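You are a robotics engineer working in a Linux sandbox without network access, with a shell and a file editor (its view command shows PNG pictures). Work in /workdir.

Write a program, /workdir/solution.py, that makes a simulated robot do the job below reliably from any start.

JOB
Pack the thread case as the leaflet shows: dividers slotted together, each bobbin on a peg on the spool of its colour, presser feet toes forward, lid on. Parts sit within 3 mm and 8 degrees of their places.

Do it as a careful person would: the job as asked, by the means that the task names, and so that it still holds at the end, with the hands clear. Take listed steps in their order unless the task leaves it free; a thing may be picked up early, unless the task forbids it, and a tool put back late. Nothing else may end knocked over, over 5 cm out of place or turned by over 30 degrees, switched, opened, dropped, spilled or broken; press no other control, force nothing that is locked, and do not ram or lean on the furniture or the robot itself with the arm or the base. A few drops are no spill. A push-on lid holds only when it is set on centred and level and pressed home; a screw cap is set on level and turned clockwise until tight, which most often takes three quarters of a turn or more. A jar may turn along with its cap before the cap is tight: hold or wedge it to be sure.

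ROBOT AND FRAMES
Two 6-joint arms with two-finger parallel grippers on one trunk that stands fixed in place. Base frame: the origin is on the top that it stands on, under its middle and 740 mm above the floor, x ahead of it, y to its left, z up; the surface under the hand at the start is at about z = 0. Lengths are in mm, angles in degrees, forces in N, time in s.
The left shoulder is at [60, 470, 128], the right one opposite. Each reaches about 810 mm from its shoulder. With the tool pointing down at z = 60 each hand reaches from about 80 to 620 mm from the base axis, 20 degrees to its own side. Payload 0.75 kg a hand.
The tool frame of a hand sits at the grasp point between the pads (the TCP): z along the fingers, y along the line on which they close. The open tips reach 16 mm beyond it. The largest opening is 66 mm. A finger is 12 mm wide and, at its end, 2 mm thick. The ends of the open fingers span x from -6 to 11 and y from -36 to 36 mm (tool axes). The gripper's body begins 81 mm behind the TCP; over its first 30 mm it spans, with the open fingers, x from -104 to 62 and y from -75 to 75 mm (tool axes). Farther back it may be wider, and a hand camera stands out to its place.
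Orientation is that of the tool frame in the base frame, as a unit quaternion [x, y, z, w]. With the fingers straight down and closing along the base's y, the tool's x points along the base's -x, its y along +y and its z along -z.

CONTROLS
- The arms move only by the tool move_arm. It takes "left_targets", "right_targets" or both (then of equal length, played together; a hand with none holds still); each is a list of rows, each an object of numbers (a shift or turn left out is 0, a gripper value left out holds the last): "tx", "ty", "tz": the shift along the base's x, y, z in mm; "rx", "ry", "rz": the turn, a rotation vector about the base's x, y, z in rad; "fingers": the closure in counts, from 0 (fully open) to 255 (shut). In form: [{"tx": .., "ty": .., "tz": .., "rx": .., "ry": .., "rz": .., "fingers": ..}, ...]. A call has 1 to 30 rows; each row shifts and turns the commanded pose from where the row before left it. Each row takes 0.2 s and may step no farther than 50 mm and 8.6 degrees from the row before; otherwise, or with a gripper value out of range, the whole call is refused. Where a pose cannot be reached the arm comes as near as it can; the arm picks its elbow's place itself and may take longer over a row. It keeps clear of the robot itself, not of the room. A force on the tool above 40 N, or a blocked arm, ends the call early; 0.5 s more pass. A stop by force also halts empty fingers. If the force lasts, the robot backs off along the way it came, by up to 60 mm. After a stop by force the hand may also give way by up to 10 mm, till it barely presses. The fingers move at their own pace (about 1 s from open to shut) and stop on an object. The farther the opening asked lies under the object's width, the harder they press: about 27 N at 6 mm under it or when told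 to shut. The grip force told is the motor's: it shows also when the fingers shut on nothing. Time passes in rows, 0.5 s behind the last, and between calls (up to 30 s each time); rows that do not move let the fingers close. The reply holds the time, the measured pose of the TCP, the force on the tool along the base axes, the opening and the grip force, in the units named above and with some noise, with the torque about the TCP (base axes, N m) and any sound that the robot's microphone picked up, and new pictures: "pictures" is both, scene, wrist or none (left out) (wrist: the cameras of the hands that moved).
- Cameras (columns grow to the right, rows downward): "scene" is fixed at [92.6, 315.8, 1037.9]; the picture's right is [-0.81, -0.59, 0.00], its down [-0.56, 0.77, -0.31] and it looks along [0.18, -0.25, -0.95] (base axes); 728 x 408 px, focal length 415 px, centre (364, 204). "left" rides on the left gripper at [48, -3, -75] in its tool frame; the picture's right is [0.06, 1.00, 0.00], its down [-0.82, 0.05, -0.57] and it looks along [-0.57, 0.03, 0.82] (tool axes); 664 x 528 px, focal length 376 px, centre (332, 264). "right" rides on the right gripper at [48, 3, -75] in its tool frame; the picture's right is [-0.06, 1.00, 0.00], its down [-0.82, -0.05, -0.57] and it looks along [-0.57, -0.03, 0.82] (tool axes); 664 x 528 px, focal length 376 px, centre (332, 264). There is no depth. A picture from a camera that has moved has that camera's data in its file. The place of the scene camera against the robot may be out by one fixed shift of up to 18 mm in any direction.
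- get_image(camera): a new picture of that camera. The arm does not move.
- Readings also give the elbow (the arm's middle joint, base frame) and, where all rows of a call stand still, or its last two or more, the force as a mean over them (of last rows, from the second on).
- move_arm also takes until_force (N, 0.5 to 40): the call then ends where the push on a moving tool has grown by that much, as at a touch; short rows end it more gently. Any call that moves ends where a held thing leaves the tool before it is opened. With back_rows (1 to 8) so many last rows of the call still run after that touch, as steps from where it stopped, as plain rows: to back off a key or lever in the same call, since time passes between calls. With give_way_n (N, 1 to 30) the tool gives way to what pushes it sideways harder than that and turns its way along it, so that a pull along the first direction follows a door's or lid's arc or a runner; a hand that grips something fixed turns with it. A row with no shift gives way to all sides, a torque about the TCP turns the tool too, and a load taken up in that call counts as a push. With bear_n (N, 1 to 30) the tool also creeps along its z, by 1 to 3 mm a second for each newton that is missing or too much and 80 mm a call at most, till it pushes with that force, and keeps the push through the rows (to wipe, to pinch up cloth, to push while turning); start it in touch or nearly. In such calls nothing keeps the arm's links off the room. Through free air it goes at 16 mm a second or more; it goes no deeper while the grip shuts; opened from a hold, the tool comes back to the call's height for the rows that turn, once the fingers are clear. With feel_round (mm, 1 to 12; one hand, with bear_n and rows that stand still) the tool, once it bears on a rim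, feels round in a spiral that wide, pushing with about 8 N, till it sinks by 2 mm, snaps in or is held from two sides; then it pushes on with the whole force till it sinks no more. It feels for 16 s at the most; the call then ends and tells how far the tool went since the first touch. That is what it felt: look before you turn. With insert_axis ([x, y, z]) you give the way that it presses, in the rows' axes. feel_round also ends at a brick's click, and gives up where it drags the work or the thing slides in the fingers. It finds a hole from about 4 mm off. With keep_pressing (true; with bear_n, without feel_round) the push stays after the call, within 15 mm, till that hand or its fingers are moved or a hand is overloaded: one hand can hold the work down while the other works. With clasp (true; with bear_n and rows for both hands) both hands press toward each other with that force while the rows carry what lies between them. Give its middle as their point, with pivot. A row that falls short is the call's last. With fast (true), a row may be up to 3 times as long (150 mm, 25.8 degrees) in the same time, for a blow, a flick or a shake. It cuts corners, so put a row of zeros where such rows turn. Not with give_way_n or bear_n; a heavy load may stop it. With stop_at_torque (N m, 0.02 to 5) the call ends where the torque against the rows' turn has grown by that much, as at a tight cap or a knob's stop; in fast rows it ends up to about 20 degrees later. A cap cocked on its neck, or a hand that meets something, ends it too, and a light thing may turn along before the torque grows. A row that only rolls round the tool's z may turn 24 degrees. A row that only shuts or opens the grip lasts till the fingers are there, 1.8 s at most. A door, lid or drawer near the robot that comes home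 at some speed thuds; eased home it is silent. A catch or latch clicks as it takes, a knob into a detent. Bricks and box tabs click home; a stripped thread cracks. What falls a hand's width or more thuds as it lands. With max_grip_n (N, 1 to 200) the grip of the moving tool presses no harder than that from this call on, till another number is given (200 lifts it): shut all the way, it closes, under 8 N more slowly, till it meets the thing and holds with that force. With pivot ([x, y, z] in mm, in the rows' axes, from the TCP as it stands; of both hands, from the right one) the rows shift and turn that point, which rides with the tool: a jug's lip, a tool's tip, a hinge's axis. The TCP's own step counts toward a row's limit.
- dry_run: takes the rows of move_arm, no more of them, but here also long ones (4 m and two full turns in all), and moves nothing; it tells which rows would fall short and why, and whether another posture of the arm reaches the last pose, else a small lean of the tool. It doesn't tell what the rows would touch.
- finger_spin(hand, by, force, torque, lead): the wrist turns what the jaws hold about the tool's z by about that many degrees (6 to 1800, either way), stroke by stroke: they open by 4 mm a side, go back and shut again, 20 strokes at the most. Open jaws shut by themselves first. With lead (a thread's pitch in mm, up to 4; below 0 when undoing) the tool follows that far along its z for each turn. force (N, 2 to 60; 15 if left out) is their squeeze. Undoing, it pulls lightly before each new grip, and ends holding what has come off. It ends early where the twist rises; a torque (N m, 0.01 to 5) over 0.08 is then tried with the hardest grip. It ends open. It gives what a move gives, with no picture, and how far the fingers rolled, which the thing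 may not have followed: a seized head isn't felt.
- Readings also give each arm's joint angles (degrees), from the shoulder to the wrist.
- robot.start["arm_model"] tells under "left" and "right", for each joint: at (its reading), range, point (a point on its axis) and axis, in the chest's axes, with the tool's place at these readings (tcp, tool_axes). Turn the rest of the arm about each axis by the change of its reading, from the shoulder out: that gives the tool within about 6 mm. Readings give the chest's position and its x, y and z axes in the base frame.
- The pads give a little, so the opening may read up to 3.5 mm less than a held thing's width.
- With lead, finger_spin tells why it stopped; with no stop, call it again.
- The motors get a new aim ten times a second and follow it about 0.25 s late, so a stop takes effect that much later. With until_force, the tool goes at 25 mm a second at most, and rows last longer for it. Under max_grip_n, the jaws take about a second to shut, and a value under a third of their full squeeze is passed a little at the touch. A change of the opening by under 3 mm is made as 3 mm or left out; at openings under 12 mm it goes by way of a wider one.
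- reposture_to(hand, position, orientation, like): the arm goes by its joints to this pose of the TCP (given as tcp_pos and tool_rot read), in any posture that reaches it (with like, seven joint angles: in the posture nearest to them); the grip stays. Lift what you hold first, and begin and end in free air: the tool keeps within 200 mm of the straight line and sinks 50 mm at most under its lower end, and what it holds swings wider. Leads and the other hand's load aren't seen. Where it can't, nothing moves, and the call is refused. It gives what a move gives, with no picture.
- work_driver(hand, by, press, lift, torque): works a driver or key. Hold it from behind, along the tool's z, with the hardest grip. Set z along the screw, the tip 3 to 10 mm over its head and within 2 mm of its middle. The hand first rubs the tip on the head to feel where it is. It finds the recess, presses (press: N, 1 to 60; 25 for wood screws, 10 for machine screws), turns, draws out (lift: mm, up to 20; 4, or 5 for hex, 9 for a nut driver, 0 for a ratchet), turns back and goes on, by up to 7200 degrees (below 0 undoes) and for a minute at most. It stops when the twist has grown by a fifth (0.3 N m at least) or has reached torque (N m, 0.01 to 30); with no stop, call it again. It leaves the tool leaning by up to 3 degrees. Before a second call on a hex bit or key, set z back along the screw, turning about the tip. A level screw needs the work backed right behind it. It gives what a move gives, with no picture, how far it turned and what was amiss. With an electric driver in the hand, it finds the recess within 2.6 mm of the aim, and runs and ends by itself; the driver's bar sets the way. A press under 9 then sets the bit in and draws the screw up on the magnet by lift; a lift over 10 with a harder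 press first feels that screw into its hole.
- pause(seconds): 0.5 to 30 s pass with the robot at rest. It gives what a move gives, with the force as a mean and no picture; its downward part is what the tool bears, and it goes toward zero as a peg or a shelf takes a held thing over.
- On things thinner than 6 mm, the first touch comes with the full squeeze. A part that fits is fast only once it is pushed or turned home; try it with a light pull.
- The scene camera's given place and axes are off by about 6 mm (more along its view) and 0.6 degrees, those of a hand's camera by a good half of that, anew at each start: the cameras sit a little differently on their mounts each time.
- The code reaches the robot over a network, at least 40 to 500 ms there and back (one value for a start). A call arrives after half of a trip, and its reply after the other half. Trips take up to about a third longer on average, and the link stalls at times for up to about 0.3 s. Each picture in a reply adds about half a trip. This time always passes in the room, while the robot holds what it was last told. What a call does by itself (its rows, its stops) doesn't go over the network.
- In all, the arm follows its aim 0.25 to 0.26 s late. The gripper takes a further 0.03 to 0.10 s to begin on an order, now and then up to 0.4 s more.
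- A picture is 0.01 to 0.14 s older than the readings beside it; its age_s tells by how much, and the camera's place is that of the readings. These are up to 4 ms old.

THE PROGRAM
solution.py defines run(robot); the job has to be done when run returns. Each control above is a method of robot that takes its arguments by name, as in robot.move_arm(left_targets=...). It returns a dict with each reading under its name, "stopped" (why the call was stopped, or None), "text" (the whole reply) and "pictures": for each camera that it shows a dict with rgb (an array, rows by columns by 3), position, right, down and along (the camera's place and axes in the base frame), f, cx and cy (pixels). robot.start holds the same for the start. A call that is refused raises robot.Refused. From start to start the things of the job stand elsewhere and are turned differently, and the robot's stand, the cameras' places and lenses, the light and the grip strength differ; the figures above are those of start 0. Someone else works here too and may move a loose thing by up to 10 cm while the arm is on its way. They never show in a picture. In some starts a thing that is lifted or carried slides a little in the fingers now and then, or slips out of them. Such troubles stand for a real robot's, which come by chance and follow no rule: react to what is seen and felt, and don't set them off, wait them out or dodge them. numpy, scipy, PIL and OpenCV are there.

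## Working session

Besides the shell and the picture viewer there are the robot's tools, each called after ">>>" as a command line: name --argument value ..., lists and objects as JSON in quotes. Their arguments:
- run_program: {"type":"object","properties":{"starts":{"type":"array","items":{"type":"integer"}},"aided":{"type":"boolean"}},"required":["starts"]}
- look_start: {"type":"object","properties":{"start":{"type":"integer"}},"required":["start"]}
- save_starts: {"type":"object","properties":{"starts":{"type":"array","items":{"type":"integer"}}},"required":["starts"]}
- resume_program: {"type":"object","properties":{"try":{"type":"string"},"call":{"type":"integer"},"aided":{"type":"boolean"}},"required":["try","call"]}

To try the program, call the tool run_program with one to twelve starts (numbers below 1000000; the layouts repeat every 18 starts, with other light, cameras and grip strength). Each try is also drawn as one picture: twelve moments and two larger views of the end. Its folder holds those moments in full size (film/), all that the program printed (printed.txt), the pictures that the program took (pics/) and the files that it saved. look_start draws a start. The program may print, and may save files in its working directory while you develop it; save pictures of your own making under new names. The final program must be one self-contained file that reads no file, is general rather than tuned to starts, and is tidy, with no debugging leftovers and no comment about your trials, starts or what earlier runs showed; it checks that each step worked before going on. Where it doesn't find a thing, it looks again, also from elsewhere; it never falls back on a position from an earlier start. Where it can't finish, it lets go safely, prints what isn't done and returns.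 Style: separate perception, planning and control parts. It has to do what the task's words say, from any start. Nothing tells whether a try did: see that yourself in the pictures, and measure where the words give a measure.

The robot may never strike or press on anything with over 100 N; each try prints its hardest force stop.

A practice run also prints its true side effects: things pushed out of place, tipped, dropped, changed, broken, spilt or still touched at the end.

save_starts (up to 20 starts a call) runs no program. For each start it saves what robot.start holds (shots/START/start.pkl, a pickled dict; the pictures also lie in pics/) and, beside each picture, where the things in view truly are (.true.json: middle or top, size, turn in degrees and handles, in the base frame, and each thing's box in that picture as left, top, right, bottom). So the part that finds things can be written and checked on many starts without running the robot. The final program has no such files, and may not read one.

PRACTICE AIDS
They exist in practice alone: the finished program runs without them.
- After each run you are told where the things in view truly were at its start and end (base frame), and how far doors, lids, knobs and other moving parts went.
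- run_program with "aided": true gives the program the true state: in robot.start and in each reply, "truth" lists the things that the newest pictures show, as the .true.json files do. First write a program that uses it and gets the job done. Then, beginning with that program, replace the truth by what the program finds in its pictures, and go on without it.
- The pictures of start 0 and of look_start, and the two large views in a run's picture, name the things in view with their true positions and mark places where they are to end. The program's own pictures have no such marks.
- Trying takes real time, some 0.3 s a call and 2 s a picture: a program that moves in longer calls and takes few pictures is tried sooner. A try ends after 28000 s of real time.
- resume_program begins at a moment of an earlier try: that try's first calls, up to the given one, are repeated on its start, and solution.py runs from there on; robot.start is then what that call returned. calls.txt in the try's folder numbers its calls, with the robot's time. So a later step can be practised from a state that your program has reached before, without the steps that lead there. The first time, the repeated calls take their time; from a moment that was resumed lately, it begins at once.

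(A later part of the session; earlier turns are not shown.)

```bash
cd /workdir/dev && cat p0_geom.py p1_arm.py p2_parts.py
```

```text
import functools
import itertools

import cv2
import numpy as np
from scipy import linalg, ndimage
from scipy.spatial.transform import Rotation


# ============================================================================
# Geometry
# ============================================================================

def spin(axis, degrees):
    """Rotation matrix about coordinate axis 0, 1 or 2."""
    c, s = np.cos(np.radians(degrees)), np.sin(np.radians(degrees))
    i, j = (axis + 1) % 3, (axis + 2) % 3
    m = np.eye(3)
    m[i, i], m[i, j], m[j, i], m[j, j] = c, -s, s, c
    return m


def pose(position=(0, 0, 0), rotation=None):
    t = np.eye(4)
    t[:3, 3] = position
    if rotation is not None:
        t[:3, :3] = rotation
    return t


def standing(x, y, z=0.0, yaw=0.0):
    return pose((x, y, z), spin(2, yaw))


def raised(t, height):
    return pose((0, 0, height)) @ t


def inverse(t):
    return pose(-t[:3, :3].T @ t[:3, 3], t[:3, :3].T)


def apply(t, points):
    return np.asarray(points, float) @ t[:3, :3].T + t[:3, 3]


def nudge(step):
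    """Pose of a step: shift in mm, then rotation vector in degrees."""
    return pose(step[:3], cv2.Rodrigues(np.radians(np.asarray(step[3:], float)))[0])


def step_of(t):
    return np.r_[t[:3, 3], Rotation.from_matrix(t[:3, :3]).as_rotvec(degrees=True)]


def carry_step(t):
    """Matrix that turns a small step in frame t into the same step in its parent frame."""
    r, m = t[:3, :3], np.zeros((6, 6))
    m[:3, :3] = m[3:, 3:] = r
    m[:3, 3:] = np.cross(t[:3, 3], r.T).T * np.pi / 180
    return m


def yaw_of(t):
    return float(np.degrees(np.arctan2(t[1, 0], t[0, 0])))


def tilt_of(t):
    return float(np.degrees(np.arccos(np.clip(t[2, 2], -1, 1))))


def unit(v):
    v = np.asarray(v, float)
    return v / np.maximum(np.linalg.norm(v, axis=-1, keepdims=True), 1e-9)


def wrap(degrees, period=360.0):
    return (degrees + period / 2) % period - period / 2


def lattice(spans, spacing):
    """Points all over the surface of a box ((x0, x1), (y0, y1), (z0, z1))."""
    spans = np.sort(spans)
    ticks = [np.linspace(a, b, int(np.ceil((b - a) / spacing)) + 1) for a, b in spans]
    points = np.stack(np.meshgrid(*ticks), -1).reshape(-1, 3)
    return points[((points == spans[:, 0]) | (points == spans[:, 1])).any(1)]


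class Shape:
    """A rigid body made of boxes and of cones that stand along its z axis.

    A box is ((x0, x1), (y0, y1), (z0, z1), colour[, pose]), a cone (z0, z1, r0, r1, colour).
    """

    def __init__(self, boxes=(), cones=()):
        spans = np.array([np.sort(b[:3]) for b in boxes], float).reshape(-1, 3, 2)
        frames = [(b[4] if len(b) > 4 else np.eye(4)) @ pose(s.mean(1)) for b, s in zip(boxes, spans)]
        self.frames = np.array(frames).reshape(-1, 4, 4)
        self.halves = (spans[:, :, 1] - spans[:, :, 0]) / 2
        self.cones = np.array([c[:4] for c in cones], float).reshape(-1, 4)
        self.colours = np.array([b[3] for b in boxes] + [c[4] for c in cones], float)
        corners = np.array([(i, j, k) for i in (-1, 1) for j in (-1, 1) for k in (-1, 1)])
        ring = np.array([(np.cos(a), np.sin(a)) for a in np.arange(16) * np.pi / 8])
        self.solids = [apply(f, corners * h) for f, h in zip(self.frames, self.halves)]
        self.solids += [np.vstack([np.c_[ring * r, np.full(16, z)] for z, r in (c[::2], c[1::2])]) for c in self.cones]
        self.hull = np.vstack(self.solids)
        self.middle = (self.hull.min(0) + self.hull.max(0)) / 2
        self.radius = np.linalg.norm(self.hull - self.middle, axis=1).max()
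        self.height = self.hull[:, 2].max()
        self.round = not boxes

    def cast(self, eye, rays):
        """First hit of each ray from the eye: distance in ray lengths, normal and colour."""
        depths, normals = [], []
        if len(self.halves):
            turn = self.frames[:, :3, :3]
            start = np.einsum('mij,mi->mj', turn, eye - self.frames[:, :3, 3])[:, None]
            way = rays @ turn + 1e-12
            reach = self.halves[:, None] * np.sign(way)
            enter, leave = (-reach - start) / way, (reach - start) / way
            face, near = enter.argmax(2), enter.max(2)
            depths.append(np.where((near < leave.min(2)) & (near > 0), near, np.inf))
            facing = -np.sign(np.take_along_axis(way, face[..., None], 2))
            normals.append(turn[np.arange(len(turn))[:, None], :, face] * facing)
        if len(self.cones):
            z0, z1, r0, r1 = self.cones.T[:, :, None]
            slope = (r1 - r0) / (z1 - z0)
            r_eye, r_way = r0 + slope * (eye[2] - z0), slope * rays[:, 2]
            a = (rays[:, :2] ** 2).sum(1) - r_way ** 2 + 1e-12
            b = rays[:, :2] @ eye[:2] - r_eye * r_way
            square = b * b - a * (eye[:2] @ eye[:2] - r_eye ** 2)
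            side = (-b - np.sqrt(np.abs(square))) / a
            z = eye[2] + side * rays[:, 2]
            side = np.where((square > 0) & (side > 0) & (z > z0) & (z < z1), side, np.inf)
            falling = rays[:, 2] < 0
            cap = (np.where(falling, z1, z0) - eye[2]) / (rays[:, 2] + 1e-12)
            on_cap = np.linalg.norm(eye[:2] + cap[..., None] * rays[:, :2], axis=2) < np.where(falling, r1, r0)
            cap = np.where(on_cap & (cap > 0), cap, np.inf)
            outward = unit(eye[:2] + np.minimum(side, 1e6)[..., None] * rays[:, :2])
            wall = unit(np.dstack([outward, np.broadcast_to(-slope, side.shape)]))
            depths.append(np.minimum(side, cap))
            normals.append(np.where((cap < side)[..., None], np.outer(np.where(falling, 1, -1), (0, 0, 1)), wall))
        depths, normals = np.vstack(depths), np.vstack(normals)
        first, each = depths.argmin(0), np.arange(len(rays))
        return depths[first, each], normals[first, each], self.colours[first]

    def edges(self, eye, spacing):
        """Points along all edges and outlines as seen from the eye, their tangents and their solids."""
        found = []

        def line(a, b, solid):
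            n = int(np.linalg.norm(b - a) / spacing + 0.5)
            share = (np.arange(n)[:, None] + 0.5) / max(n, 1)
            found.append(np.c_[a + share * (b - a), np.tile(unit(b - a), (n, 1)), np.full(n, solid)])

        for solid, (frame, half) in enumerate(zip(self.frames, self.halves)):
            seen = apply(inverse(frame), eye)
            for axis in np.flatnonzero(half > spacing / 4):
                for signs in ((-1, -1), (-1, 1), (1, -1), (1, 1)):
                    side = np.insert(signs, axis, 0)
                    if np.any(seen * side > half):
                        along = np.eye(3)[axis]
                        line(*apply(frame, [(side - along) * half, (side + along) * half]), solid)
        bearing, distance = np.arctan2(eye[1], eye[0]), np.hypot(eye[0], eye[1])
        for solid, (z0, z1, r0, r1) in enumerate(self.cones, len(self.halves)):
            for z, r in ((z0, r0), (z1, r1))[int(z1 - z0 < 0.5):]:
                a = np.linspace(0, 2 * np.pi, int(2 * np.pi * r / spacing) + 2)[1:]
                found.append(np.c_[r * np.cos(a), r * np.sin(a), a * 0 + z, -np.sin(a), np.cos(a), a * 0, a * 0 + solid])
            graze = (r0 + (r1 - r0) / (z1 - z0) * (eye[2] - z0)) / max(distance, 1e-6)
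            if abs(graze) < 1:
                for a in (bearing - np.arccos(graze), bearing + np.arccos(graze)):
                    line(*(np.array([r * np.cos(a), r * np.sin(a), z]) for z, r in ((z0, r0), (z1, r1))), solid)
        found = np.vstack(found)
        return found[:, :3], found[:, 3:6], found[:, 6].astype(int)


# ============================================================================
# The arm's kinematics
# ============================================================================

class Linkage:
    """Joint angles <-> tool pose, for an arm with a turning base, two links and a ball wrist."""

    UPPER, FORE, HAND = np.array([60.0, 0, 300]), 300.0, 199.7
    STRAIGHT = 11.3
    TOOL = np.array([[0, 0, 1.0], [0, 1, 0], [-1, 0, 0]])

    def __init__(self, start, side):
        model = start['arm_model'][side]
        self.shoulder = np.round(np.add(model['point'][1], start['chest position']))
        self.sense = np.sign(model['axis'][0][2])
        self.low, self.high = np.delete(model['range'], 2, 0).T

    def frames(self, q):
        """The tool's pose, and each joint's place and axis."""
        s = self.sense
        upper = spin(2, s * q[0]) @ spin(1, q[1])
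        fore = upper @ spin(1, q[2] - 90)
        bent = fore @ spin(0, s * q[3]) @ spin(1, q[4])
        elbow = self.shoulder + upper @ self.UPPER
        wrist = elbow + self.FORE * fore[:, 0]
        tool = pose(wrist + self.HAND * bent[:, 0], bent @ spin(0, s * q[5]) @ self.TOOL)
        places = np.array([self.shoulder, self.shoulder, elbow, wrist, wrist, wrist])
        axes = np.array([(0, 0, s), upper[:, 1], upper[:, 1], s * fore[:, 0], bent[:, 1], s * bent[:, 0]])
        return tool, places, axes

    def tool(self, q):
        return self.frames(q)[0]

    def slopes(self, q):
        """The tool's step in base axes for one degree of each joint."""
        tool, places, axes = self.frames(q)
        return np.vstack([np.cross(axes, tool[:3, 3] - places).T * np.pi / 180, axes.T])

    def loads(self, q):
        """The torques (N m) that the arm's own weight puts on its joints, roughly."""
        tool, places, axes = self.frames(q)
        masses = ((2, 0.8, 0.2 * places[1] + 0.8 * places[2]), (3, 0.8, 0.4 * places[2] + 0.6 * places[3]),
                  (6, 0.8, apply(tool, (-12, 0, -80))))
        return sum((np.arange(6) < joints) * (np.cross(centre - places, (0, 0, -9.81e-3 * mass)) * axes).sum(1)
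                   for joints, mass, centre in masses)

    def allows(self, q, bend):
        """Whether the joints are within their ranges, with the elbow bent by so much at least."""
        return ((q > self.low + 3) & (q < self.high - 3)).all(-1) & (q[..., 2] > self.STRAIGHT + bend)

    def pulled_in(self, tool):
        """The tool pose, drawn toward the shoulder as far as is needed to reach it."""
        x, y, z = tool[:3, 3] - self.HAND * tool[:3, 2] - self.shoulder
        share = min(np.sqrt(max(585 ** 2 - z * z, 0)) / np.hypot(x, y), 1)
        return pose((x * (share - 1), y * (share - 1), 0)) @ tool

    def angles(self, tools):
        """Joint angles for one or many tool poses; NaN where the wrist is beyond reach."""
        turn = tools[..., :3, :3] @ self.TOOL.T
        x, y, z = np.moveaxis(tools[..., :3, 3] - self.HAND * turn[..., 0] - self.shoulder, -1, 0)
        upper, lean = np.linalg.norm(self.UPPER), np.arctan2(self.UPPER[0], self.UPPER[2])
        fold = (x * x + y * y + z * z - upper ** 2 - self.FORE ** 2) / (2 * upper * self.FORE)
        bend = np.arccos(np.where(np.abs(fold) < 1, fold, np.nan))
        rise = np.arctan2(z, np.hypot(x, y)) + np.arctan2(self.FORE * np.sin(bend), upper + self.FORE * fold)
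        bearing, dip = np.arctan2(y, x), bend - rise
        ca, sa, cd, sd = np.cos(bearing), np.sin(bearing), np.cos(dip), np.sin(dip)
        fore = np.stack([np.stack(row, -1) for row in
                         ((ca * cd, sa * cd, -sd), (-sa, ca, 0 * sa), (ca * sd, sa * sd, cd))], -2)
        m, s = fore @ turn, self.sense
        return np.degrees(np.stack([s * bearing, np.pi / 2 - rise - lean, bend + lean,
                                    s * np.arctan2(m[..., 1, 0], -m[..., 2, 0]), np.arccos(np.clip(m[..., 0, 0], -1, 1)),
                                    s * np.arctan2(m[..., 0, 1], m[..., 0, 2])], -1))


# ============================================================================
# The parts of the kit (mm; each frame has its origin under the part's middle)
# ============================================================================

TABLE, PLASTER, PAPER, INK = (165, 158, 138), (165, 161, 150), (218, 212, 196), (132, 125, 110)
WHITE, STEEL, BLACK, GOLD = (207, 204, 192), (192, 187, 174), (48, 48, 46), (172, 128, 45)
RED, TEAL, PURPLE = (162, 45, 47), (44, 124, 116), (108, 65, 128)
YELLOW, BLUE, SILVER, GLASS = (207, 189, 124), (66, 88, 128), (205, 204, 198), (140, 140, 123)
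BEECH, OAK, WALNUT, FELT = (165, 137, 97), (143, 116, 82), (90, 67, 50), (58, 64, 59)

FLOOR, LEDGE, BAY, ROW, WALL = 7.0, 22.0, 67.0, 31.0, 33.5


def darker(colour, share):
    return tuple(np.multiply(colour, share))


def case_shape():
    """The label is on the front wall, at -y."""
    boxes = [((-99.5, 99.5), (-60.5, 60.5), (0, FLOOR), FELT), ((-36, 36), (-69, -68.5), (4, 20), WHITE)]
    for s in (-1, 1):
        for x, y, z in ((107.5, 68.5, (0, LEDGE)), (103.5, 64.5, (LEDGE, 29.5))):
            boxes += [((-x, x), (s * 60.5, s * y), z, WALNUT), ((s * 99.5, s * x), (-60.5, 60.5), z, WALNUT)]
        for rib in np.array([(-6, -2.9), (2.9, 6)]):
            boxes.append(((s * 99.5, s * 94.7), rib, (FLOOR, 28.5), WALNUT))
            boxes += [(rib + x, (s * 60.5, s * 55.7), (FLOOR, 28.5), WALNUT) for x in (-WALL, WALL)]
    return Shape(boxes)


def leaflet_shape():
    """The leaning board with its pictures; it faces -y."""
    slant = pose(rotation=spin(0, -30))
    boxes = [((-210, 210), (0, 3), (z, z + 38.1), PAPER, slant) for z in np.arange(8) * 38.1]
    prints = [((-188, -118), (203, 235), FELT), ((-65, 12), (25, 65), darker(INK, 0.7)), ((73, 180), (13, 81), darker(INK, 0.8))]
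    prints += [((x - 34, x + 34), (203, 233), INK) for x in (-52, 48, 150)]
    prints += [((x - 33, x + 33), (110, 140), INK) for x in (-153, -52, 48, 150)]
    return Shape(boxes + [(x, (-0.1, 0), z, colour, slant) for x, z, colour in prints])


def rack_shape():
    spans = ((-54, -42.6), (-37.4, -2.6), (2.6, 37.4), (42.6, 54))
    return Shape([((-60, 60), (-56, 56), (0, 10), darker(OAK, 0.75))]
                 + [((x - 6.8, x + 6.8), y, (10, 17.7), darker(OAK, 0.85)) for x in (-42, 42) for y in spans])


def divider_shape(half, notches, side):
    """A plate with chamfered notches in its upper (side 1) or lower (side -1) half."""
    ends = np.r_[-half, np.add.outer(notches, (-2.6, 2.6)).ravel(), half]
    inward = np.r_[0, np.tile((-1.5, 1.5), len(notches)), 0]
    back, root, neck, mouth = 12 + side * np.array([-12, -0.5, 10.5, 12])
    boxes = [((-half, half), (-2, 2), (back, root), BEECH)]
    boxes += [(x, (-2, 2), z, BEECH) for xs, z in ((ends, (root, neck)), (ends + inward, (neck, mouth))) for x in xs.reshape(-1, 2)]
    return Shape(boxes + [((-1.06, 1.06), (-2, 2), (-1.06, 1.06), BEECH, pose((x, 0, neck), spin(1, 45))) for x in (ends + inward)[1:-1]])


def spool_shape(colour):
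    return Shape(cones=[(0, 2, 21.5, 21.5, darker(WHITE, 0.7)), (2, 51, 21, 21, colour), (51, 56, 21, 17.6, colour),
                        (56, 57.95, 13.7, 13.7, WHITE), (57.95, 58, 4.6, 4.6, darker(WHITE, 0.33))])


def peg_shape():
    return Shape(cones=[(0, 2.5, 2.6, 3.5, WHITE), (2.5, 16.1, 3.5, 3.5, WHITE), (16.1, 24.3, 10.5, 10.5, WHITE),
                        (24.3, 36, 2.6, 2.6, WHITE), (36, 38, 2.6, 1.6, WHITE)])


def bobbin_shape(colour):
    return Shape(cones=[(0, 1, 12.5, 12.5, colour), (1, 10, 11.2, 11.2, colour), (10, 10.95, 12.5, 12.5, colour),
                        (10.95, 11, 3, 3, darker(colour, 0.4))])


def oil_shape():
    return Shape(cones=[(0, 46, 20.8, 20.8, YELLOW), (46, 50.5, 20.8, 18.6, YELLOW), (50.5, 55.4, 18.6, 9.4, YELLOW),
                        (55.4, 63.7, 9.5, 9.5, WHITE), (63.7, 78, 4.3, 2, RED)])


def tin_shape():
    return Shape(cones=[(0, 35.7, 22.6, 22.6, BLUE), (35.7, 45, 22.6, 22.6, SILVER)])


def block_shape():
    boxes = [((-29.5, 29.5), (-23, 23), (0, 28.2), OAK), ((-26, 26), (-19, 19), (28.2, 28.3), darker(OAK, 0.66))]
    for s in (-1, 1):
        boxes.append(((-29.5, 29.5), (s * 18.9, s * 23), (28.2, 38), OAK))
        boxes += [((s * a, s * b), (-18.9, 18.9), (28.2, 38), OAK) for a, b in ((6.9, 12.1), (25.9, 29.5))]
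    return Shape(boxes)


def foot_shape(colour):
    """The toes point along -y."""
    boxes = [((-6, 6), (-1, 18), (0, 3.8), colour), ((-3.85, 3.85), (0, 10.8), (3.8, 23.5), colour)]
    boxes += [((-3.85, 3.85), y, (23.5, 38), colour) for y in ((0, 3.2), (7.6, 10.8))]
    for x in ((-6, -1.1), (1.1, 6)):
        boxes += [(x, (-11, -1), (0, 3.8), colour), (x, (-8, 0), (0, 3.8), colour, pose((0, -11, 0), spin(0, -28)))]
    return Shape(boxes)


class Grip:
    """Where the pads press on a part, along which of its axes they close, and how wide it is there."""

    def __init__(self, point, axis, width, cost=0.0):
        self.point, self.axis, self.width, self.cost = np.array(point, float), axis, width, cost


class Kind:
    """A sort of part: its shape, its symmetry, the ways it can lie and the ways to hold it."""

    def __init__(self, shape, folds=1, tumbles=(), grips=(), force=15.0, lips=(), spread=12.0):
        self.shape, self.grips, self.force, self.lips, self.spread = shape, grips, force, lips, spread
        self.turns = np.array([standing(0, 0, 0, yaw) for yaw in np.arange(0, 360, 15 if shape.round else 360 / folds)])
        self.mark, self.load, self.rests = shape, [], [np.eye(4)]
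        for axis, angle in tumbles:
            turn = spin(axis, angle)
            self.rests.append(pose(np.r_[-(turn @ shape.middle)[:2], -(shape.hull @ turn[2]).min()], turn))
        low, high = shape.hull.min(0), shape.hull.max(0)
        self.sole = np.array([low, (*high[:2], 0)]) * (not shape.round)
        self.skin = lattice(np.c_[low, high], 15) if shape.radius > 50 else shape.hull


def divider_kind(shape, offsets, lips):
    grips = [Grip((s * x, 0, 14), 1, 4, x / 40) for x in offsets for s in ((-1, 1) if x else (1,))]
    return Kind(shape, 2, [(0, 90), (0, 180)], grips, force=27, lips=lips)


def spool_kind(colour):
    return Kind(spool_shape(colour), 1, [(1, 90), (1, 180)], [Grip((0, 0, 38), 1, 42), Grip((0, 0, 46), 1, 42, 0.6)])


def bobbin_kind(colour):
    return Kind(bobbin_shape(colour), 1, [(1, 90)], [Grip((0, 0, 4), 1, 25), Grip((0, 0, 6.5), 1, 25, 0.5)], lips=[14])


def foot_kind(colour):
    grips = [Grip((0, 5.4, z), axis, width, cost) for z, cost in ((20, 0), (27, 0.3), (33, 0.8))
             for axis, width in ((0, 7.7), (1, 10.8))]
    return Kind(foot_shape(colour), 1, [(1, 93), (1, -93), (0, -101), (0, 119)], grips, lips=[10])


POLE = Kind(Shape(cones=[(0, 8, 52, 52, BLACK), (8, 400, 24, 24, BLACK)]))
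ARM_BASE = Kind(Shape(cones=[(0, 22, 108, 108, BLACK), (22, 170, 75, 75, BLACK)]))
BACK_WALL = Kind(Shape([((x, x + 200), (183, 260), (0, 600), PLASTER) for x in range(-800, 800, 200)]))
CASE = Kind(case_shape())
LEAFLET = Kind(leaflet_shape())
RACK = Kind(rack_shape(), 2)
BOBBIN_STRIP = Kind(Shape([((-83, 83), (-25.5, 25.5), (0, 16), darker(OAK, 0.93))]), 2)
PEG_STRIP = Kind(Shape([((-82.5, 82.5), (-25.5, 25.5), (0, 26), OAK)]), 2)
LONG_DIVIDER = divider_kind(divider_shape(98.5, (-WALL, WALL), 1), (0, 18, 55, 78), [23])
SHORT_DIVIDER = divider_kind(divider_shape(59.5, (0,), -1), (16, 25, 42), [23, 11.5])
SPOOLS = {'red': spool_kind(RED), 'teal': spool_kind(TEAL), 'purple': spool_kind(PURPLE)}
BOBBINS = {'red': bobbin_kind(RED), 'teal': bobbin_kind(TEAL), 'purple': bobbin_kind(PURPLE)}
FEET = {'gold': foot_kind(GOLD), 'white': foot_kind(STEEL), 'black': foot_kind(BLACK)}
PEG = Kind(peg_shape(), 1, [(1, 66), (1, 90), (1, 120)], [Grip((0, 0, 22), 1, 21), Grip((0, 0, 24), 1, 21, 0.5)], lips=[16])
OIL = Kind(oil_shape(), 1, [(1, 90)], [Grip((0, 0, 35), 1, 42), Grip((0, 0, 41), 1, 42, 0.6)], force=10)
TIN = Kind(tin_shape(), 1, [(1, 90), (1, 180)], [Grip((0, 0, 32), 1, 45), Grip((0, 0, 39), 1, 46, 0.6)])
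BLOCK = Kind(block_shape(), 2, [(0, 90), (1, 90), (0, 180)],
             [Grip((0, 0, 31), 1, 46), Grip((0, 0, 31), 0, 59, 0.4), Grip((0, 0, 34), 0, 59, 0.8)], force=20, lips=[23])
HANDLE = ((-36, 36), (-7, 7), (73, 97.7), BLACK)
LID = Kind(Shape([((-107.8, 107.8), (-68.6, 68.6), (0, 73), GLASS), HANDLE]), 2, (), [Grip((0, 0, 83), 1, 14)], force=27, lips=[7.5])
LID.mark = Shape([HANDLE])

RACK_SLOTS = [standing(0, y, 10) for y in (-40, 0, 40)]
RACK.load = [(kind.shape, slot) for kind, slot in zip((SHORT_DIVIDER, SHORT_DIVIDER, LONG_DIVIDER), RACK_SLOTS)]
SEATS = [(RACK, RACK_SLOTS, (LONG_DIVIDER, SHORT_DIVIDER)),
         (BOBBIN_STRIP, [standing(x, 0, 24) for x in (-58, 0, 58)], tuple(BOBBINS.values())),
         (PEG_STRIP, [standing(x, 0, 10) for x in (-56, 0, 56)], (PEG,))]
```

```bash
cd /workdir/dev && cat p3_edges.py p4_belief.py
```

```text
# ============================================================================
# Perception: fitting a shape to the edges in a picture
# ============================================================================

def tone_of(colour):
    """Colours are compared as logarithms, in which a change of light is a shift."""
    return np.log(np.maximum(colour, 0) + 14)


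class View:
    """One picture, with the part of it that the robot's own fingers leave free."""

    def __init__(self, picture, camera):
        self.camera = camera
        self.rgb = cv2.GaussianBlur(picture['rgb'].astype(np.float32), (0, 0), 0.6)
        self.f = picture['f']
        self.centre = np.array([picture['cx'], picture['cy']]) - 0.5
        self.free = np.zeros(self.rgb.shape[:2], np.uint8)
        self.free[2:-2, 2:-2] = 1

    def busy(self):
        """From 0 where the picture is plain to 1 where it is full of edges."""
        light = cv2.GaussianBlur(tone_of(self.rgb.mean(2)), (0, 0), 0.7)
        slope = np.minimum(np.hypot(*np.gradient(light)), 0.05)
        return np.clip((cv2.GaussianBlur(slope, (0, 0), 2) - 0.008) / 0.02, 0, 1)

    def project(self, points):
        return points[..., :2] / np.maximum(points[..., 2:], 1e-3) * self.f + self.centre

    def rays(self, pixels):
        flat = (np.asarray(pixels, float) - self.centre) / self.f
        return np.concatenate([flat, np.ones_like(flat[..., :1])], -1)

    def read(self, image, pixels):
        grid = np.asarray(pixels, np.float32).reshape(len(pixels), -1, 2)
        values = cv2.remap(image, grid, None, cv2.INTER_LINEAR, borderMode=cv2.BORDER_REPLICATE)
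        return values.reshape(np.shape(pixels)[:-1] + image.shape[2:])

    def tones(self, points):
        """The log colours at which points in the camera's frame show."""
        return tone_of(self.read(self.rgb, self.project(points)))

    def shows(self, points):
        return (self.read(self.free, self.project(points)) > 0) & (points[..., 2] > 20)

    def across(self, points, tangents):
        """Unit vectors in the picture across the edges through these points."""
        way = unit(self.project(points + 0.1 * tangents) - self.project(points))
        return np.c_[-way[:, 1], way[:, 0]]


def cast_all(bodies, rays):
    """Depth, normal and colour of the first body (shape, pose in the camera) that each ray meets."""
    depth, normal = np.full(len(rays), np.inf), np.zeros((len(rays), 3))
    colour = np.tile(np.array(TABLE, float), (len(rays), 1))
    ways = unit(rays)
    for shape, t in bodies:
        near = np.flatnonzero(np.linalg.norm(np.cross(ways, apply(t, shape.middle)), axis=1) < shape.radius)
        if len(near):
            d, n, c = shape.cast(inverse(t)[:3, 3], rays[near] @ t[:3, :3])
            first = d < depth[near]
            depth[near[first]], normal[near[first]], colour[near[first]] = d[first], n[first] @ t[:3, :3].T, c[first]
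    return depth, normal, colour


def shaded(colour, normal, up):
    """Log colour of a surface that is lit from above; a zero normal is the table's."""
    lift = np.where(normal.any(1), normal @ up, 1.0)
    return tone_of(colour * (0.63 + 0.37 * np.maximum(lift[:, None], -0.3)))


def visible_edges(view, shape, t, others, up, most=320):
    """Points on the shape's visible edges, their tangents, the change of colour across them and the side that is background."""
    spacing = max(3.5 * np.linalg.norm(apply(t, shape.middle)) / view.f, shape.radius / 40)
    points, tangents, _ = shape.edges(inverse(t)[:3, 3], spacing)
    keep = view.shows(apply(t, points))
    if keep.sum() < 3:
        return [points[:0]] * 4
    points, tangents = points[keep], tangents[keep]
    seen, bodies = apply(t, points), [(shape, t)] + others
    keep = cast_all(bodies, seen / seen[:, 2:])[0] > seen[:, 2] - 0.15
    points, tangents, seen = points[keep], tangents[keep], seen[keep]
    pixels, across = view.project(seen), view.across(seen, tangents @ t[:3, :3].T)
    (d0, n0, c0), (d1, n1, c1) = (cast_all(bodies, view.rays(pixels + s * across)) for s in (-1.2, 1.2))
    change = shaded(c1, n1, up) - shaded(c0, n0, up)
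    keep = np.flatnonzero((np.linalg.norm(change, axis=1) > 0.1) | (n0.any(1) != n1.any(1)))
    keep = keep[np.unique(np.round(pixels[keep] / 1.5), axis=0, return_index=True)[1]]
    keep = np.sort(keep)[np.linspace(0, len(keep) - 1, min(most, len(keep))).astype(int)]
    return points[keep], tangents[keep], change[keep], (1.0 * (d1 > 1.02 * d0) - (d0 > 1.02 * d1))[keep]


def edge_candidates(view, pixels, across, change, reach):
    """For each point, where edges cross its normal and how much each looks like the expected one."""
    offsets = np.arange(-reach - 3, reach + 4)
    along = np.c_[across[:, 1], -across[:, 0]]
    lines = pixels[:, None] + offsets[:, None] * across[:, None]
    profile = sum(view.read(view.rgb, lines + s * along[:, None]) for s in (-1.3, 0, 1.3)) / 3
    slope = np.linalg.norm(profile[:, 3:-1] - profile[:, 1:-3], axis=2)
    before, here, after = slope[:, :-2], slope[:, 1:-1], slope[:, 2:]
    where = offsets[3:-3] + 0.5 * (after - before) / np.maximum(2 * here - before - after, 1e-3)
    logs = tone_of(profile)
    step = logs[:, 5:-1] - logs[:, 1:-5]
    light, wanted_light = step.mean(2), change.mean(1)[:, None]
    hue, wanted_hue = step - light[..., None], (change - wanted_light)[:, None]
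    misfit = ((light - wanted_light) / (0.15 + 0.5 * np.abs(wanted_light))) ** 2 \
        + ((hue - wanted_hue) ** 2).sum(2) / (0.07 + 0.45 * np.linalg.norm(wanted_hue, axis=2)) ** 2
    size = (step ** 2).sum(2)
    weight = size / (size + 0.08 ** 2) * (0.12 + 0.88 * np.exp(-misfit / 2))
    weight *= (here >= before) & (here > after) & (view.read(view.free, lines[:, 3:-3]) > 0)
    best = np.argsort(-weight, axis=1)[:, :2 + reach // 5]
    weight = np.take_along_axis(weight, best, 1)
    return np.where(weight > 0, np.take_along_axis(where, best, 1), 1e3), weight


def edge_slopes(view, t, points, across):
    """How far each edge point moves across its edge, in pixels, for a step of the body."""
    seen = apply(t, points)
    pull = np.c_[across, -(across * seen[:, :2]).sum(1) / seen[:, 2]] * view.f / seen[:, 2:] @ t[:3, :3]
    return np.c_[pull, np.cross(points, pull) * np.pi / 180]


def align_edges(slopes, where, weight, mean, cov, spread):
    """The most likely step of the body, from many starts within a spread (pixels); with its information and match."""
    stray, worth = 0.1, 0.2
    firm = np.linalg.inv(cov)

    def closeness(steps, width):
        return weight * np.exp(-0.5 * ((where - (steps @ slopes.T)[..., None]) / width) ** 2)

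    def merit(steps, width):
        return (np.log1p(closeness(steps, width).max(2) / stray).sum(1) * worth
                - 0.5 * np.einsum('hi,ij,hj->h', steps - mean, firm, steps - mean))

    steps, widths = np.zeros((1, len(mean))), [1.5, 1.0, 0.7, 0.7]
    if spread > 1.5:
        wide = max(spread / 3.5, 1.5)
        scatter = np.linalg.inv(firm + slopes.T @ slopes / len(slopes) / spread ** 2)
        tries = 1.3 * np.random.default_rng(0).normal(size=(400, len(mean))) @ np.linalg.cholesky(scatter).T
        steps = np.vstack([steps, tries[np.argsort(-merit(tries, wide))[:20]]])
        widths = list(np.geomspace(wide, 0.8, 9))
    for width in widths:
        share = closeness(steps, width)
        share /= share.sum(2, keepdims=True) + stray
        gain = worth / (0.6 * width) ** 2
        information = gain * (slopes.T * share.sum(2)[:, None]) @ slopes
        pull = gain * (share * where).sum(2) @ slopes
        steps = np.linalg.solve(information + firm, (pull + firm @ mean)[..., None])[..., 0]
    best = merit(steps, 0.9).argmax()
    return steps[best], information[best], pull[best], closeness(steps[best:best + 1], 1.0).max(2).mean()


class Fit:
    """A body's pose in the camera, what the picture alone tells about a step from it, and the match."""

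    def __init__(self, t, information, pull, match, count):
        self.pose, self.information, self.pull, self.match, self.count = t, information, pull, match, count


def fit_edges(view, edges_at, guess, cov):
    """Fits a body to the picture. edges_at(pose) gives its visible edges, cov the guess's doubt.

    Blur makes an outline swell or shrink all round. That is fitted along, so that it is not taken for nearness.
    """
    t, cov = guess, linalg.block_diag(cov + np.eye(6) * 1e-4, 0.5 ** 2)
    for attempt in range(5):
        points, tangents, change, outward = edges_at(t)
        if len(points) < 8:
            return None
        seen = apply(t, points)
        across = view.across(seen, tangents @ t[:3, :3].T)
        slopes = np.c_[edge_slopes(view, t, points, across), outward]
        if attempt == 0:
            spread = np.sqrt(np.percentile(np.einsum('ni,ij,nj->n', slopes, cov, slopes), 80))
        where, weight = edge_candidates(view, view.project(seen), across, change, int(min(3 * spread + 4, 70)))
        step, information, pull, match = align_edges(slopes, where, weight, np.r_[step_of(inverse(t) @ guess), 0], cov, spread)
        t = t @ nudge(step[:6])
        moved = np.abs(slopes @ step).max()
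        if moved < 2.5 and spread < 5:
            break
        spread = spread / 2.5 if spread > 5 else min(spread, moved) / 3
    swell = information[:6, 6] / (information[6, 6] + 1 / cov[6, 6])
    information, pull = information[:6, :6] - np.outer(swell, information[6, :6]), pull[:6] - swell * pull[6]
    return Fit(t, information, pull - information @ step[:6], match, len(points))


def finger_outline(gap, side):
    """Corners of one finger's outline in the tool frame: outer edge, tip, inner edge."""
    corners = np.array([(12.87, 19.14, -23.45), (4.93, 1.5, 16), (4.93, 0, 16), (-4.93, 0, 16), (-26.6, 6, -43.45)])
    return (corners + (0, gap / 2, 0)) * (1, side, 1)


def hide_fingers(view, mount, gap):
    """Takes the fingers out of the view's free part."""
    hidden = np.zeros_like(view.free)
    for side in (-1, 1):
        c = view.project(apply(inverse(mount), finger_outline(gap, side)))
        outer, inner = c[1] + unit(c[0] - c[1]) * 900, c[3] + unit(c[4] - c[3]) * 900
        outline = [c[1], c[2], c[3], inner, (outer[0], inner[1]), outer]
        cv2.fillPoly(hidden, [np.round(outline).astype(np.int32)], 1)
        if gap < 36:
            base = view.project(apply(inverse(mount), [(30, side * (gap / 2 + 9), -48), (30, side * 99, -48)]))
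            cv2.fillPoly(hidden, [np.round([base[0], base[1], (base[1, 0], 999), (base[0, 0], 999)]).astype(np.int32)], 1)
    view.free[cv2.dilate(hidden, np.ones((7, 7), np.uint8)) > 0] = 0


def finger_edges(gap):
    """The fingers' outline, in the form of visible_edges."""
    points, tangents = [], []
    for side in (-1, 1):
        c = finger_outline(gap, side)
        for a, b, shares in ((c[0], c[1], (0.3, 0.96, 24)), (c[2], c[3], (0.12, 0.88, 12)), (c[3], c[4], (0.04, 0.8, 24))):
            points += list(a + np.linspace(*shares)[:, None] * (b - a))
            tangents += [unit(b - a) * side] * shares[2]
    return np.array(points), np.array(tangents), np.full((len(points), 3), 1.3), np.zeros(len(points))


# ============================================================================
# Perception: one Kalman filter over the arms' errors, the cameras and all things
# ============================================================================

class Frame:
    """A pose in a parent frame (None is the base), whose doubt the filter keeps."""

    def __init__(self, parent, local):
        self.parent, self.local = parent, local

    def link(self):
        """The pose in the parent, and how it steps with this frame's unknowns."""
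        return self.local, np.eye(6)

    def correct(self, step):
        self.local = self.local @ nudge(step)

    @property
    def pose(self):
        return self.local if self.parent is None else self.parent.pose @ self.local


class Tool(Frame):
    """Where the fingers truly are: the motors' readings with fixed, load-bound and passing errors."""

    FIXED = (0.6, 0.5, 0.6, 1.5, 2.5, 2.5)
    SAG = (0.001, 0.03, 0.05, 0.3, 0.4, 0.001)
    PASSING = np.array([0.05, 0.06, 0.08, 0.1, 0.1, 0.1])
    DRIFT = 0.015
    DOUBT = np.r_[FIXED, SAG, PASSING, 1, 0.5, 1]

    def __init__(self, linkage, q):
        self.parent, self.linkage, self.q = None, linkage, q
        self.errors = np.r_[np.zeros(18), 3, 0, 0]
        self.correct(0)

    def error_at(self, q):
        return self.errors[:6] + self.errors[6:12] * self.linkage.loads(q) + self.errors[12:18]

    def pose_at(self, q):
        return self.linkage.tool(q + self.error_at(q)) @ pose(self.errors[18:])

    def angles(self, tools):
        """The readings at which the fingers are truly at these poses."""
        q = self.linkage.angles(tools @ pose(-self.errors[18:]))
        return q - self.error_at(q - self.errors[:6] if q.ndim == 1 else self.q)

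    def link(self):
        joints = np.kron(np.eye(2), self.local[:3, :3].T) @ self.linkage.slopes(self.q + self.error_at(self.q))
        return self.local, np.hstack([joints, joints * self.linkage.loads(self.q), joints, np.eye(6, 3)])

    def correct(self, step):
        self.errors = self.errors + step
        self.local = self.pose_at(self.q)


class Belief:
    """The joint doubt about all frames."""

    PICTURE_FLOOR = np.diag([0.12, 0.12, 0.2, 0.12, 0.12, 0.08]) ** 2

    def __init__(self):
        self.cov, self.slots = np.zeros((0, 0)), {}

    def add(self, frame, doubt):
        n = len(self.cov)
        self.slots[frame] = slice(n, n + len(doubt))
        self.cov = np.pad(self.cov, (0, len(doubt)))
        self.loosen(frame, doubt)
        return frame

    def remove(self, frame):
        gone = self.slots.pop(frame)
        self.cov = np.delete(np.delete(self.cov, gone, 0), gone, 1)
        size = gone.stop - gone.start
        self.slots = {other: slice(slot.start - size, slot.stop - size) if slot.start > gone.start else slot
                      for other, slot in self.slots.items()}

    def loosen(self, frame, doubt, about=None):
        """Adds doubt, along the frame's own axes or along those of a pose in it."""
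        slot, turn = self.slots[frame], np.eye(len(doubt)) if about is None else carry_step(about)
        self.cov[slot, slot] += turn @ np.diag(np.square(doubt)) @ turn.T

    def in_base(self, frame):
        if frame is None:
            return np.eye(4), np.zeros((6, len(self.cov)))
        (t, slopes), (local, own) = self.in_base(frame.parent), frame.link()
        slopes = carry_step(inverse(local)) @ slopes
        slopes[:, self.slots[frame]] += own
        return t @ local, slopes

    def between(self, a, b):
        """The pose of b in a, and how it steps with all unknowns."""
        (ta, slopes_a), (tb, slopes_b) = self.in_base(a), self.in_base(b)
        t = inverse(ta) @ tb
        return t, slopes_b - carry_step(inverse(t)) @ slopes_a

    def guess(self, a, b):
        t, slopes = self.between(a, b)
        return t, slopes @ self.cov @ slopes.T

    def observe(self, a, b, fit):
        """Takes in a measured pose of b in a."""
        blur = np.linalg.inv(np.eye(6) + fit.information @ self.PICTURE_FLOOR)
        information, pull = blur @ fit.information, blur @ fit.pull
        total = np.zeros(len(self.cov))
        for _ in range(3):
            t, slopes = self.between(a, b)
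            shared = self.cov @ slopes.T
            gain = shared @ np.linalg.inv(np.eye(6) + information @ slopes @ shared)
            step = gain @ (pull - information @ (step_of(inverse(fit.pose) @ t) - slopes @ total)) - total
            total += step
            for frame, slot in self.slots.items():
                frame.correct(step[slot])
        self.cov -= gain @ information @ shared.T
        self.cov = (self.cov + self.cov.T) / 2

    def attach(self, frame, parent):
        """Hangs a frame on a new parent, right where it is."""
        t, slopes = self.between(parent, frame)
        slot, shared = self.slots[frame], slopes @ self.cov
        self.cov[slot], self.cov[:, slot] = shared, shared.T
        self.cov[slot, slot] = shared @ slopes.T
        frame.parent, frame.local = parent, t

    def turn(self, frame, by):
        """Describes the same body by another frame, which lies at a pose in the old one."""
        slot, carry = self.slots[frame], carry_step(inverse(by))
        self.cov[slot] = carry @ self.cov[slot]
        self.cov[:, slot] = self.cov[:, slot] @ carry.T
        frame.local = frame.local @ by

    def put(self, frame, parent, local, doubt, about=None):
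        """Forgets what was known of a frame and sets it at a pose in a parent."""
        if frame in self.slots:
            self.remove(frame)
        frame.parent, frame.local = parent, local
        self.loosen(self.add(frame, np.zeros(6)), doubt, about)

    def moved(self, tool, q):
        """New readings: the passing errors fade with the way that each joint went."""
        kept = np.exp(-np.abs(q - tool.q) / 4 - 0.3 * (np.abs(q - tool.q).max() > 0.15))
        rows = np.arange(len(self.cov))[self.slots[tool]][12:18]
        self.cov[rows] *= kept[:, None]
        self.cov[:, rows] *= kept
        self.cov[rows, rows] += (1 - kept ** 2) * tool.PASSING ** 2
        self.cov[rows - 12, rows - 12] += tool.DRIFT ** 2 * np.abs(q - tool.q)
        tool.q = q
        tool.correct(np.r_[np.zeros(12), (kept - 1) * tool.errors[12:18], np.zeros(3)])
```

```bash
cd /workdir/dev && cat p5_search.py 
```

```text
# ============================================================================
# Perception: finding a shape by its colours
# ============================================================================

PLAIN = tone_of(TABLE)
AREA = (-40, 740), (-620, 640)
BALANCE_GRID = 12
SPOKES = np.array([(0, 0, 0), (0.7, 0, 0), (-0.7, 0, 0), (0, 0.7, 0), (0, -0.7, 0)])


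def likeness(seen, expected):
    """Near 1 where a log colour can be the expected surface in some light, near 0 where it cannot."""
    off, tint = seen - expected, expected - expected.mean(-1, keepdims=True)
    light, rich = off.mean(-1), np.linalg.norm(tint, axis=-1)
    along = (off * tint).sum(-1) / (rich + 1e-6)
    across = np.maximum((off ** 2).sum(-1) - 3 * light ** 2 - along ** 2, 0)
    dim = np.maximum(PLAIN.mean() - expected.mean(-1), 0)
    misfit = ((light / (0.25 + 0.15 * dim + 0.15 * rich)) ** 2 + (along / (0.04 + 0.05 * dim + 0.3 * rich)) ** 2
              + across / (0.03 + 0.05 * dim + 0.12 * rich) ** 2)
    return 1 / (1 + misfit / 4) ** 2


def balance(view, bodies, up, pixels):
    """Takes out exposure, colour cast and uneven light, going by the most common difference from the model."""
    _, normal, colour = cast_all(bodies, view.rays(pixels))
    off = tone_of(view.read(view.rgb, pixels)) - shaded(colour, normal, up)
    trust, cast = (colour.mean(1) / 150) ** 2, np.zeros(3)
    for width in (0.4, 0.3, 0.2, 0.15, 0.12, 0.1):
        weight = trust * np.exp(-((off - cast) ** 2).sum(1) / (2 * width ** 2))
        cast = weight @ off / (weight.sum() + 1)
    off -= cast
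    weight = ~normal.any(1) * np.exp(-(off.mean(1) / 0.25) ** 2 - (off.std(1) / 0.04) ** 2)
    field = np.zeros((*view.free[::BALANCE_GRID, ::BALANCE_GRID].shape, 4), np.float32)
    field[tuple((pixels[:, ::-1] / BALANCE_GRID).astype(int).T)] = weight[:, None] * np.c_[off, np.ones(len(off))]
    field = cv2.GaussianBlur(field, (0, 0), 3.5)
    field = cv2.resize(field[..., :3] / (field[..., 3:] + 0.05), view.free.shape[::-1])
    view.rgb = view.rgb * np.exp(-1.09 * (cast + field)).astype(np.float32)


class Stencil:
    """How a group of bodies (shape, pose in the group) should look: points on and around it, with their colours."""

    def __init__(self, view, group, t, up, others=(), count=350):
        bodies = [(shape, t @ local) for shape, local in group]
        corners = view.project(np.vstack([apply(at, shape.hull) for shape, at in bodies]))
        low, high = np.clip(corners.min(0), -200, 900), np.clip(corners.max(0), -200, 900)
        step = max(np.sqrt(np.prod(high - low) / count), 0.9)
        grid = np.stack(np.meshgrid(*(np.arange(a - 3 * step, b + 3 * step, step) for a, b in zip(low, high))), -1)
        rays = view.rays(grid.reshape(-1, 2))
        depth, normal, colour = cast_all(bodies, rays)
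        away, nearest = ndimage.distance_transform_edt(np.isinf(depth).reshape(grid.shape[:2]), return_indices=True)
        away, nearest = away.ravel(), np.ravel_multi_index(np.maximum(nearest, 0), grid.shape[:2]).ravel()
        behind, facing, backdrop = cast_all(others, rays)
        keep = ((away == 0) | ((away * step > 1.3) & (away < 3))) & (behind > depth[nearest] - 1)
        self.view, self.inside = view, away[keep] == 0
        self.points = apply(inverse(t), rays[keep] * depth[nearest[keep], None])
        self.tones = shaded(colour, normal, up)[nearest[keep]]
        self.backdrop = shaded(backdrop, facing, up)[keep]
        _, which, counts = np.unique(colour[nearest[keep]].sum(1), return_inverse=True, return_counts=True)
        self.contrast = 1 - likeness(self.tones, self.backdrop)
        self.weight = (0.1 + self.contrast) / np.sqrt(counts[which] + 10)
        self.size = step * np.sqrt((away == 0).sum())
        self.open = self.inside.sum() / max((away == 0).sum(), 1)

    def scores(self, poses):
        """For each pose in the camera: the match (1 at best, 0 or less for none), and how much the view counts."""
        if self.inside.sum() < 4:
            return np.zeros((2, len(poses)))
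        seen = self.points @ poses[:, :3, :3].transpose(0, 2, 1) + poses[:, None, :3, 3]
        tones, shown = self.view.tones(seen), self.view.shows(seen)
        alike, plain = likeness(tones, self.tones), likeness(tones, self.backdrop)
        inner, outer = shown * self.weight * self.inside, shown * self.weight * ~self.inside
        match = (inner * (alike - np.maximum(plain, 0.15))).sum(1) / (inner @ np.minimum(self.contrast, 0.85) + 1e-3)
        spill = (outer * np.maximum(alike - plain, 0)).sum(1) / (outer @ self.contrast + 1e-3)
        share = self.open * (shown & self.inside).sum(1) / self.inside.sum()
        return np.array([match - 1.2 * spill, share ** 2 * min(self.size, 40)])


def favour(view, shape, old, new, up, others):
    """Compares two poses of a body where their outlines differ: from -1 if the colours speak for the old, to 1 for the new.

    Gives None if they look the same.
    """
    corners = view.project(np.vstack([apply(t, shape.hull) for t in (old, new)]))
    low, high = np.maximum(corners.min(0), 0), np.minimum(corners.max(0), view.free.shape[::-1])
    step = max(np.sqrt(abs(np.prod(high - low)) / 20000), 1.2)
    grid = np.stack(np.meshgrid(*(np.arange(a, max(a, b) + step, step) for a, b in zip(low, high))), -1)
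    rays = view.rays(grid.reshape(-1, 2))
    casts = [cast_all([(shape, t)], rays) for t in (old, new)]
    masks = [np.isfinite(depth).reshape(grid.shape[:2]) for depth, _, _ in casts]
    votes = []
    for (depth, normal, colour), own, other, sign in zip(casts, masks, masks[::-1], (-1, 1)):
        only = (own & ~ndimage.binary_dilation(other)).ravel() & view.shows(100 * rays)
        if only.any():
            behind, facing, backdrop = cast_all(others, rays[only])
            tones = view.tones(rays[only])
            vote = likeness(tones, shaded(colour, normal, up)[only]) - np.maximum(likeness(tones, shaded(backdrop, facing, up)), 0.25)
            votes += list(sign * vote[behind > depth[only] - 1])
    return np.mean(votes) if len(votes) >= 12 else None


def uncovered(view, bodies):
    """The free part of a view in which none of the bodies (shape, pose in the camera) shows."""
    covered = np.zeros_like(view.free)
    for shape, t in bodies:
        for solid in shape.solids:
            seen = apply(t, solid)
            if (seen[:, 2] > 20).sum() > 2:
                cv2.fillConvexPoly(covered, cv2.convexHull(view.project(seen[seen[:, 2] > 20]).astype(np.int32)), 1)
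    return view.free * (1 - cv2.dilate(covered, np.ones((9, 9), np.uint8)))


def spots(views, mark, count, allowed, solid, clear):
    """Where on the table (x, y) the colours of a shape gather or something breaks the plain, the strongest places first.

    Solid bodies hide what is behind them; clear ones only add their edges.
    """
    radius = np.linalg.norm(np.ptp(mark.hull[:, :2], axis=0)) / 2
    cell, height = max(3.0, radius / 10), 0.75 * mark.middle[2] + 0.25 * mark.height
    grid = np.stack(np.meshgrid(np.arange(*AREA[0], cell), np.arange(*AREA[1], cell), height), -1)[:, :, 0]
    colours = tone_of(0.9 * np.unique(mark.colours, axis=0))
    total, looks = np.zeros(grid.shape[:2]), np.full(grid.shape[:2], 0.3)
    for view, table in views:
        seen = apply(table, grid)
        pixels = view.project(seen)
        open_, bare = (view.read(uncovered(view, [(shape, table @ t) for shape, t in bodies]), pixels) for bodies in (solid, clear))
        shown = (open_ > 0) & (seen[..., 2] > 20)
        tones, busy = view.tones(seen)[shown], (bare * view.read(view.busy, pixels))[shown]
        best = np.max([likeness(tones, tone) for tone in colours], 0)
        total[shown] += np.maximum(best - likeness(tones, PLAIN), 0) + best * busy
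        looks += shown
    strength = total / looks * allowed(grid)
    strength = ndimage.gaussian_filter(strength, radius / cell / 2.5)
    around = [np.roll(strength, np.round(1.5 * radius / cell * np.array([np.cos(a), np.sin(a)])).astype(int), (0, 1))
              for a in np.arange(8) * np.pi / 4]
    peaks = (strength == ndimage.maximum_filter(strength, int(radius / cell) | 1)) & (strength > 0.01)
    strength = strength - np.sort(around, 0)[-3:].mean(0)
    return grid[peaks][np.argsort(-strength[peaks])[:count], :2]


class Match:
    """How well a group of bodies fits the colours at a pose on the table, how much that counts, and in which views."""

    def __init__(self, score, weight, t, views):
        self.score, self.weight, self.pose, self.views = score, weight, t, views


def slide(view, table, group, start, reach, yaws, others):
    """The best match of a group in a view, shifted from a pose on the table and turned near one of the yaws."""
    radius = max(np.linalg.norm(apply(local, shape.hull)[:, :2], axis=1).max() for shape, local in group)
    others = [(shape, table @ t) for shape, t in others]

    def refine(t, rounds, count, among):
        stencil = Stencil(view, group, table @ t, table[:3, 2], among, count)
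        for span, ticks, turn in rounds:
            poses = t @ planar_steps(span, ticks, turn)
            match, weight = stencil.scores(table @ poses)
            best = np.argmax((match + 0.2) * (weight / (weight.max() + 1e-6)) ** 0.25)
            t = poses[best]
        return Match(match[best], weight[best], t, [(view, table)])

    if not reach:
        return refine(start, [(1.5, 5, 0)], 900, others)
    fine = np.clip(radius / 6, 2.5, 14)
    turn = 0 if len(group) == 1 and group[0][0].round and tilt_of(group[0][1]) < 1 else 7
    coarse = [(reach, int(reach / fine) * 2 + 3, 0), (fine / 2, 3, turn)]
    found = sorted((refine(start @ standing(0, 0, 0, yaw), coarse, 80 + 2 * radius, ()) for yaw in yaws), key=lambda m: -m.score)
    found = [refine(match.pose, [(fine / share, 3, turn * 2 / share) for share in (2, 3, 5)], 400, ()) for match in found[:3]]
    return max((refine(match.pose, [(fine / 8, 3, turn / 4)], 400, others) for match in found), key=lambda m: m.score)


@functools.lru_cache(200)
def planar_steps(span, ticks, turn):
    shifts = np.linspace(-span, span, ticks)
    return np.array([standing(x, y, 0, yaw) for yaw in np.unique([-turn, 0, turn]) for x in shifts for y in shifts])


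def sight(views, group, start, reach, yaws, others):
    """Slides a group in the views that show the place best. Gives their common match, with the pose in the best one."""
    shape, local = group[0]
    middle = apply(start @ local, shape.middle)

    def worth(view, table):
        seen = apply(table, middle + (shape.radius + 5) * SPOKES)
        blocked = cast_all([(other, table @ t) for other, t in others], seen / seen[:, 2:])[0] < seen[:, 2] - 25
        return (view.shows(seen) & ~blocked).mean() ** 3 * view.f / np.linalg.norm(seen[0])

    worths = [worth(*view) for view in views]
    views = [views[i] for i in np.argsort(worths)[::-1][:4] if worths[i] > 0.02]
    if not views:
        return Match(-1, 0, start, [])
    found = [slide(*views[0], group, start, reach, yaws, others)]
    if found[0].score > 0 or found[0].weight < 3:
        found += [slide(*view, group, found[0].pose, min(reach, 3), [0], others) for view in views[1:]]
    weight = sum(match.weight for match in found)
    return Match(sum(match.score * match.weight for match in found) / (weight + 3), weight, found[0].pose, views)


def outline_match(match, shape, rest, others):
    """How well a shape's edges fit the best views of a colour match."""
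    scores = []
    for view, table in match.views[:2]:
        among = [(other, table @ t) for other, t in others]
        spread = carry_step(inverse(rest)) * (2.5, 2.5, 0.5, 0.5, 0.5, 4)
        fit = fit_edges(view, lambda t: visible_edges(view, shape, t, among, table[:3, 2]), table @ match.pose @ rest, spread @ spread.T)
        scores.append(fit.match * fit.count / (fit.count + 8) if fit else 0)
    return np.mean(scores)
```

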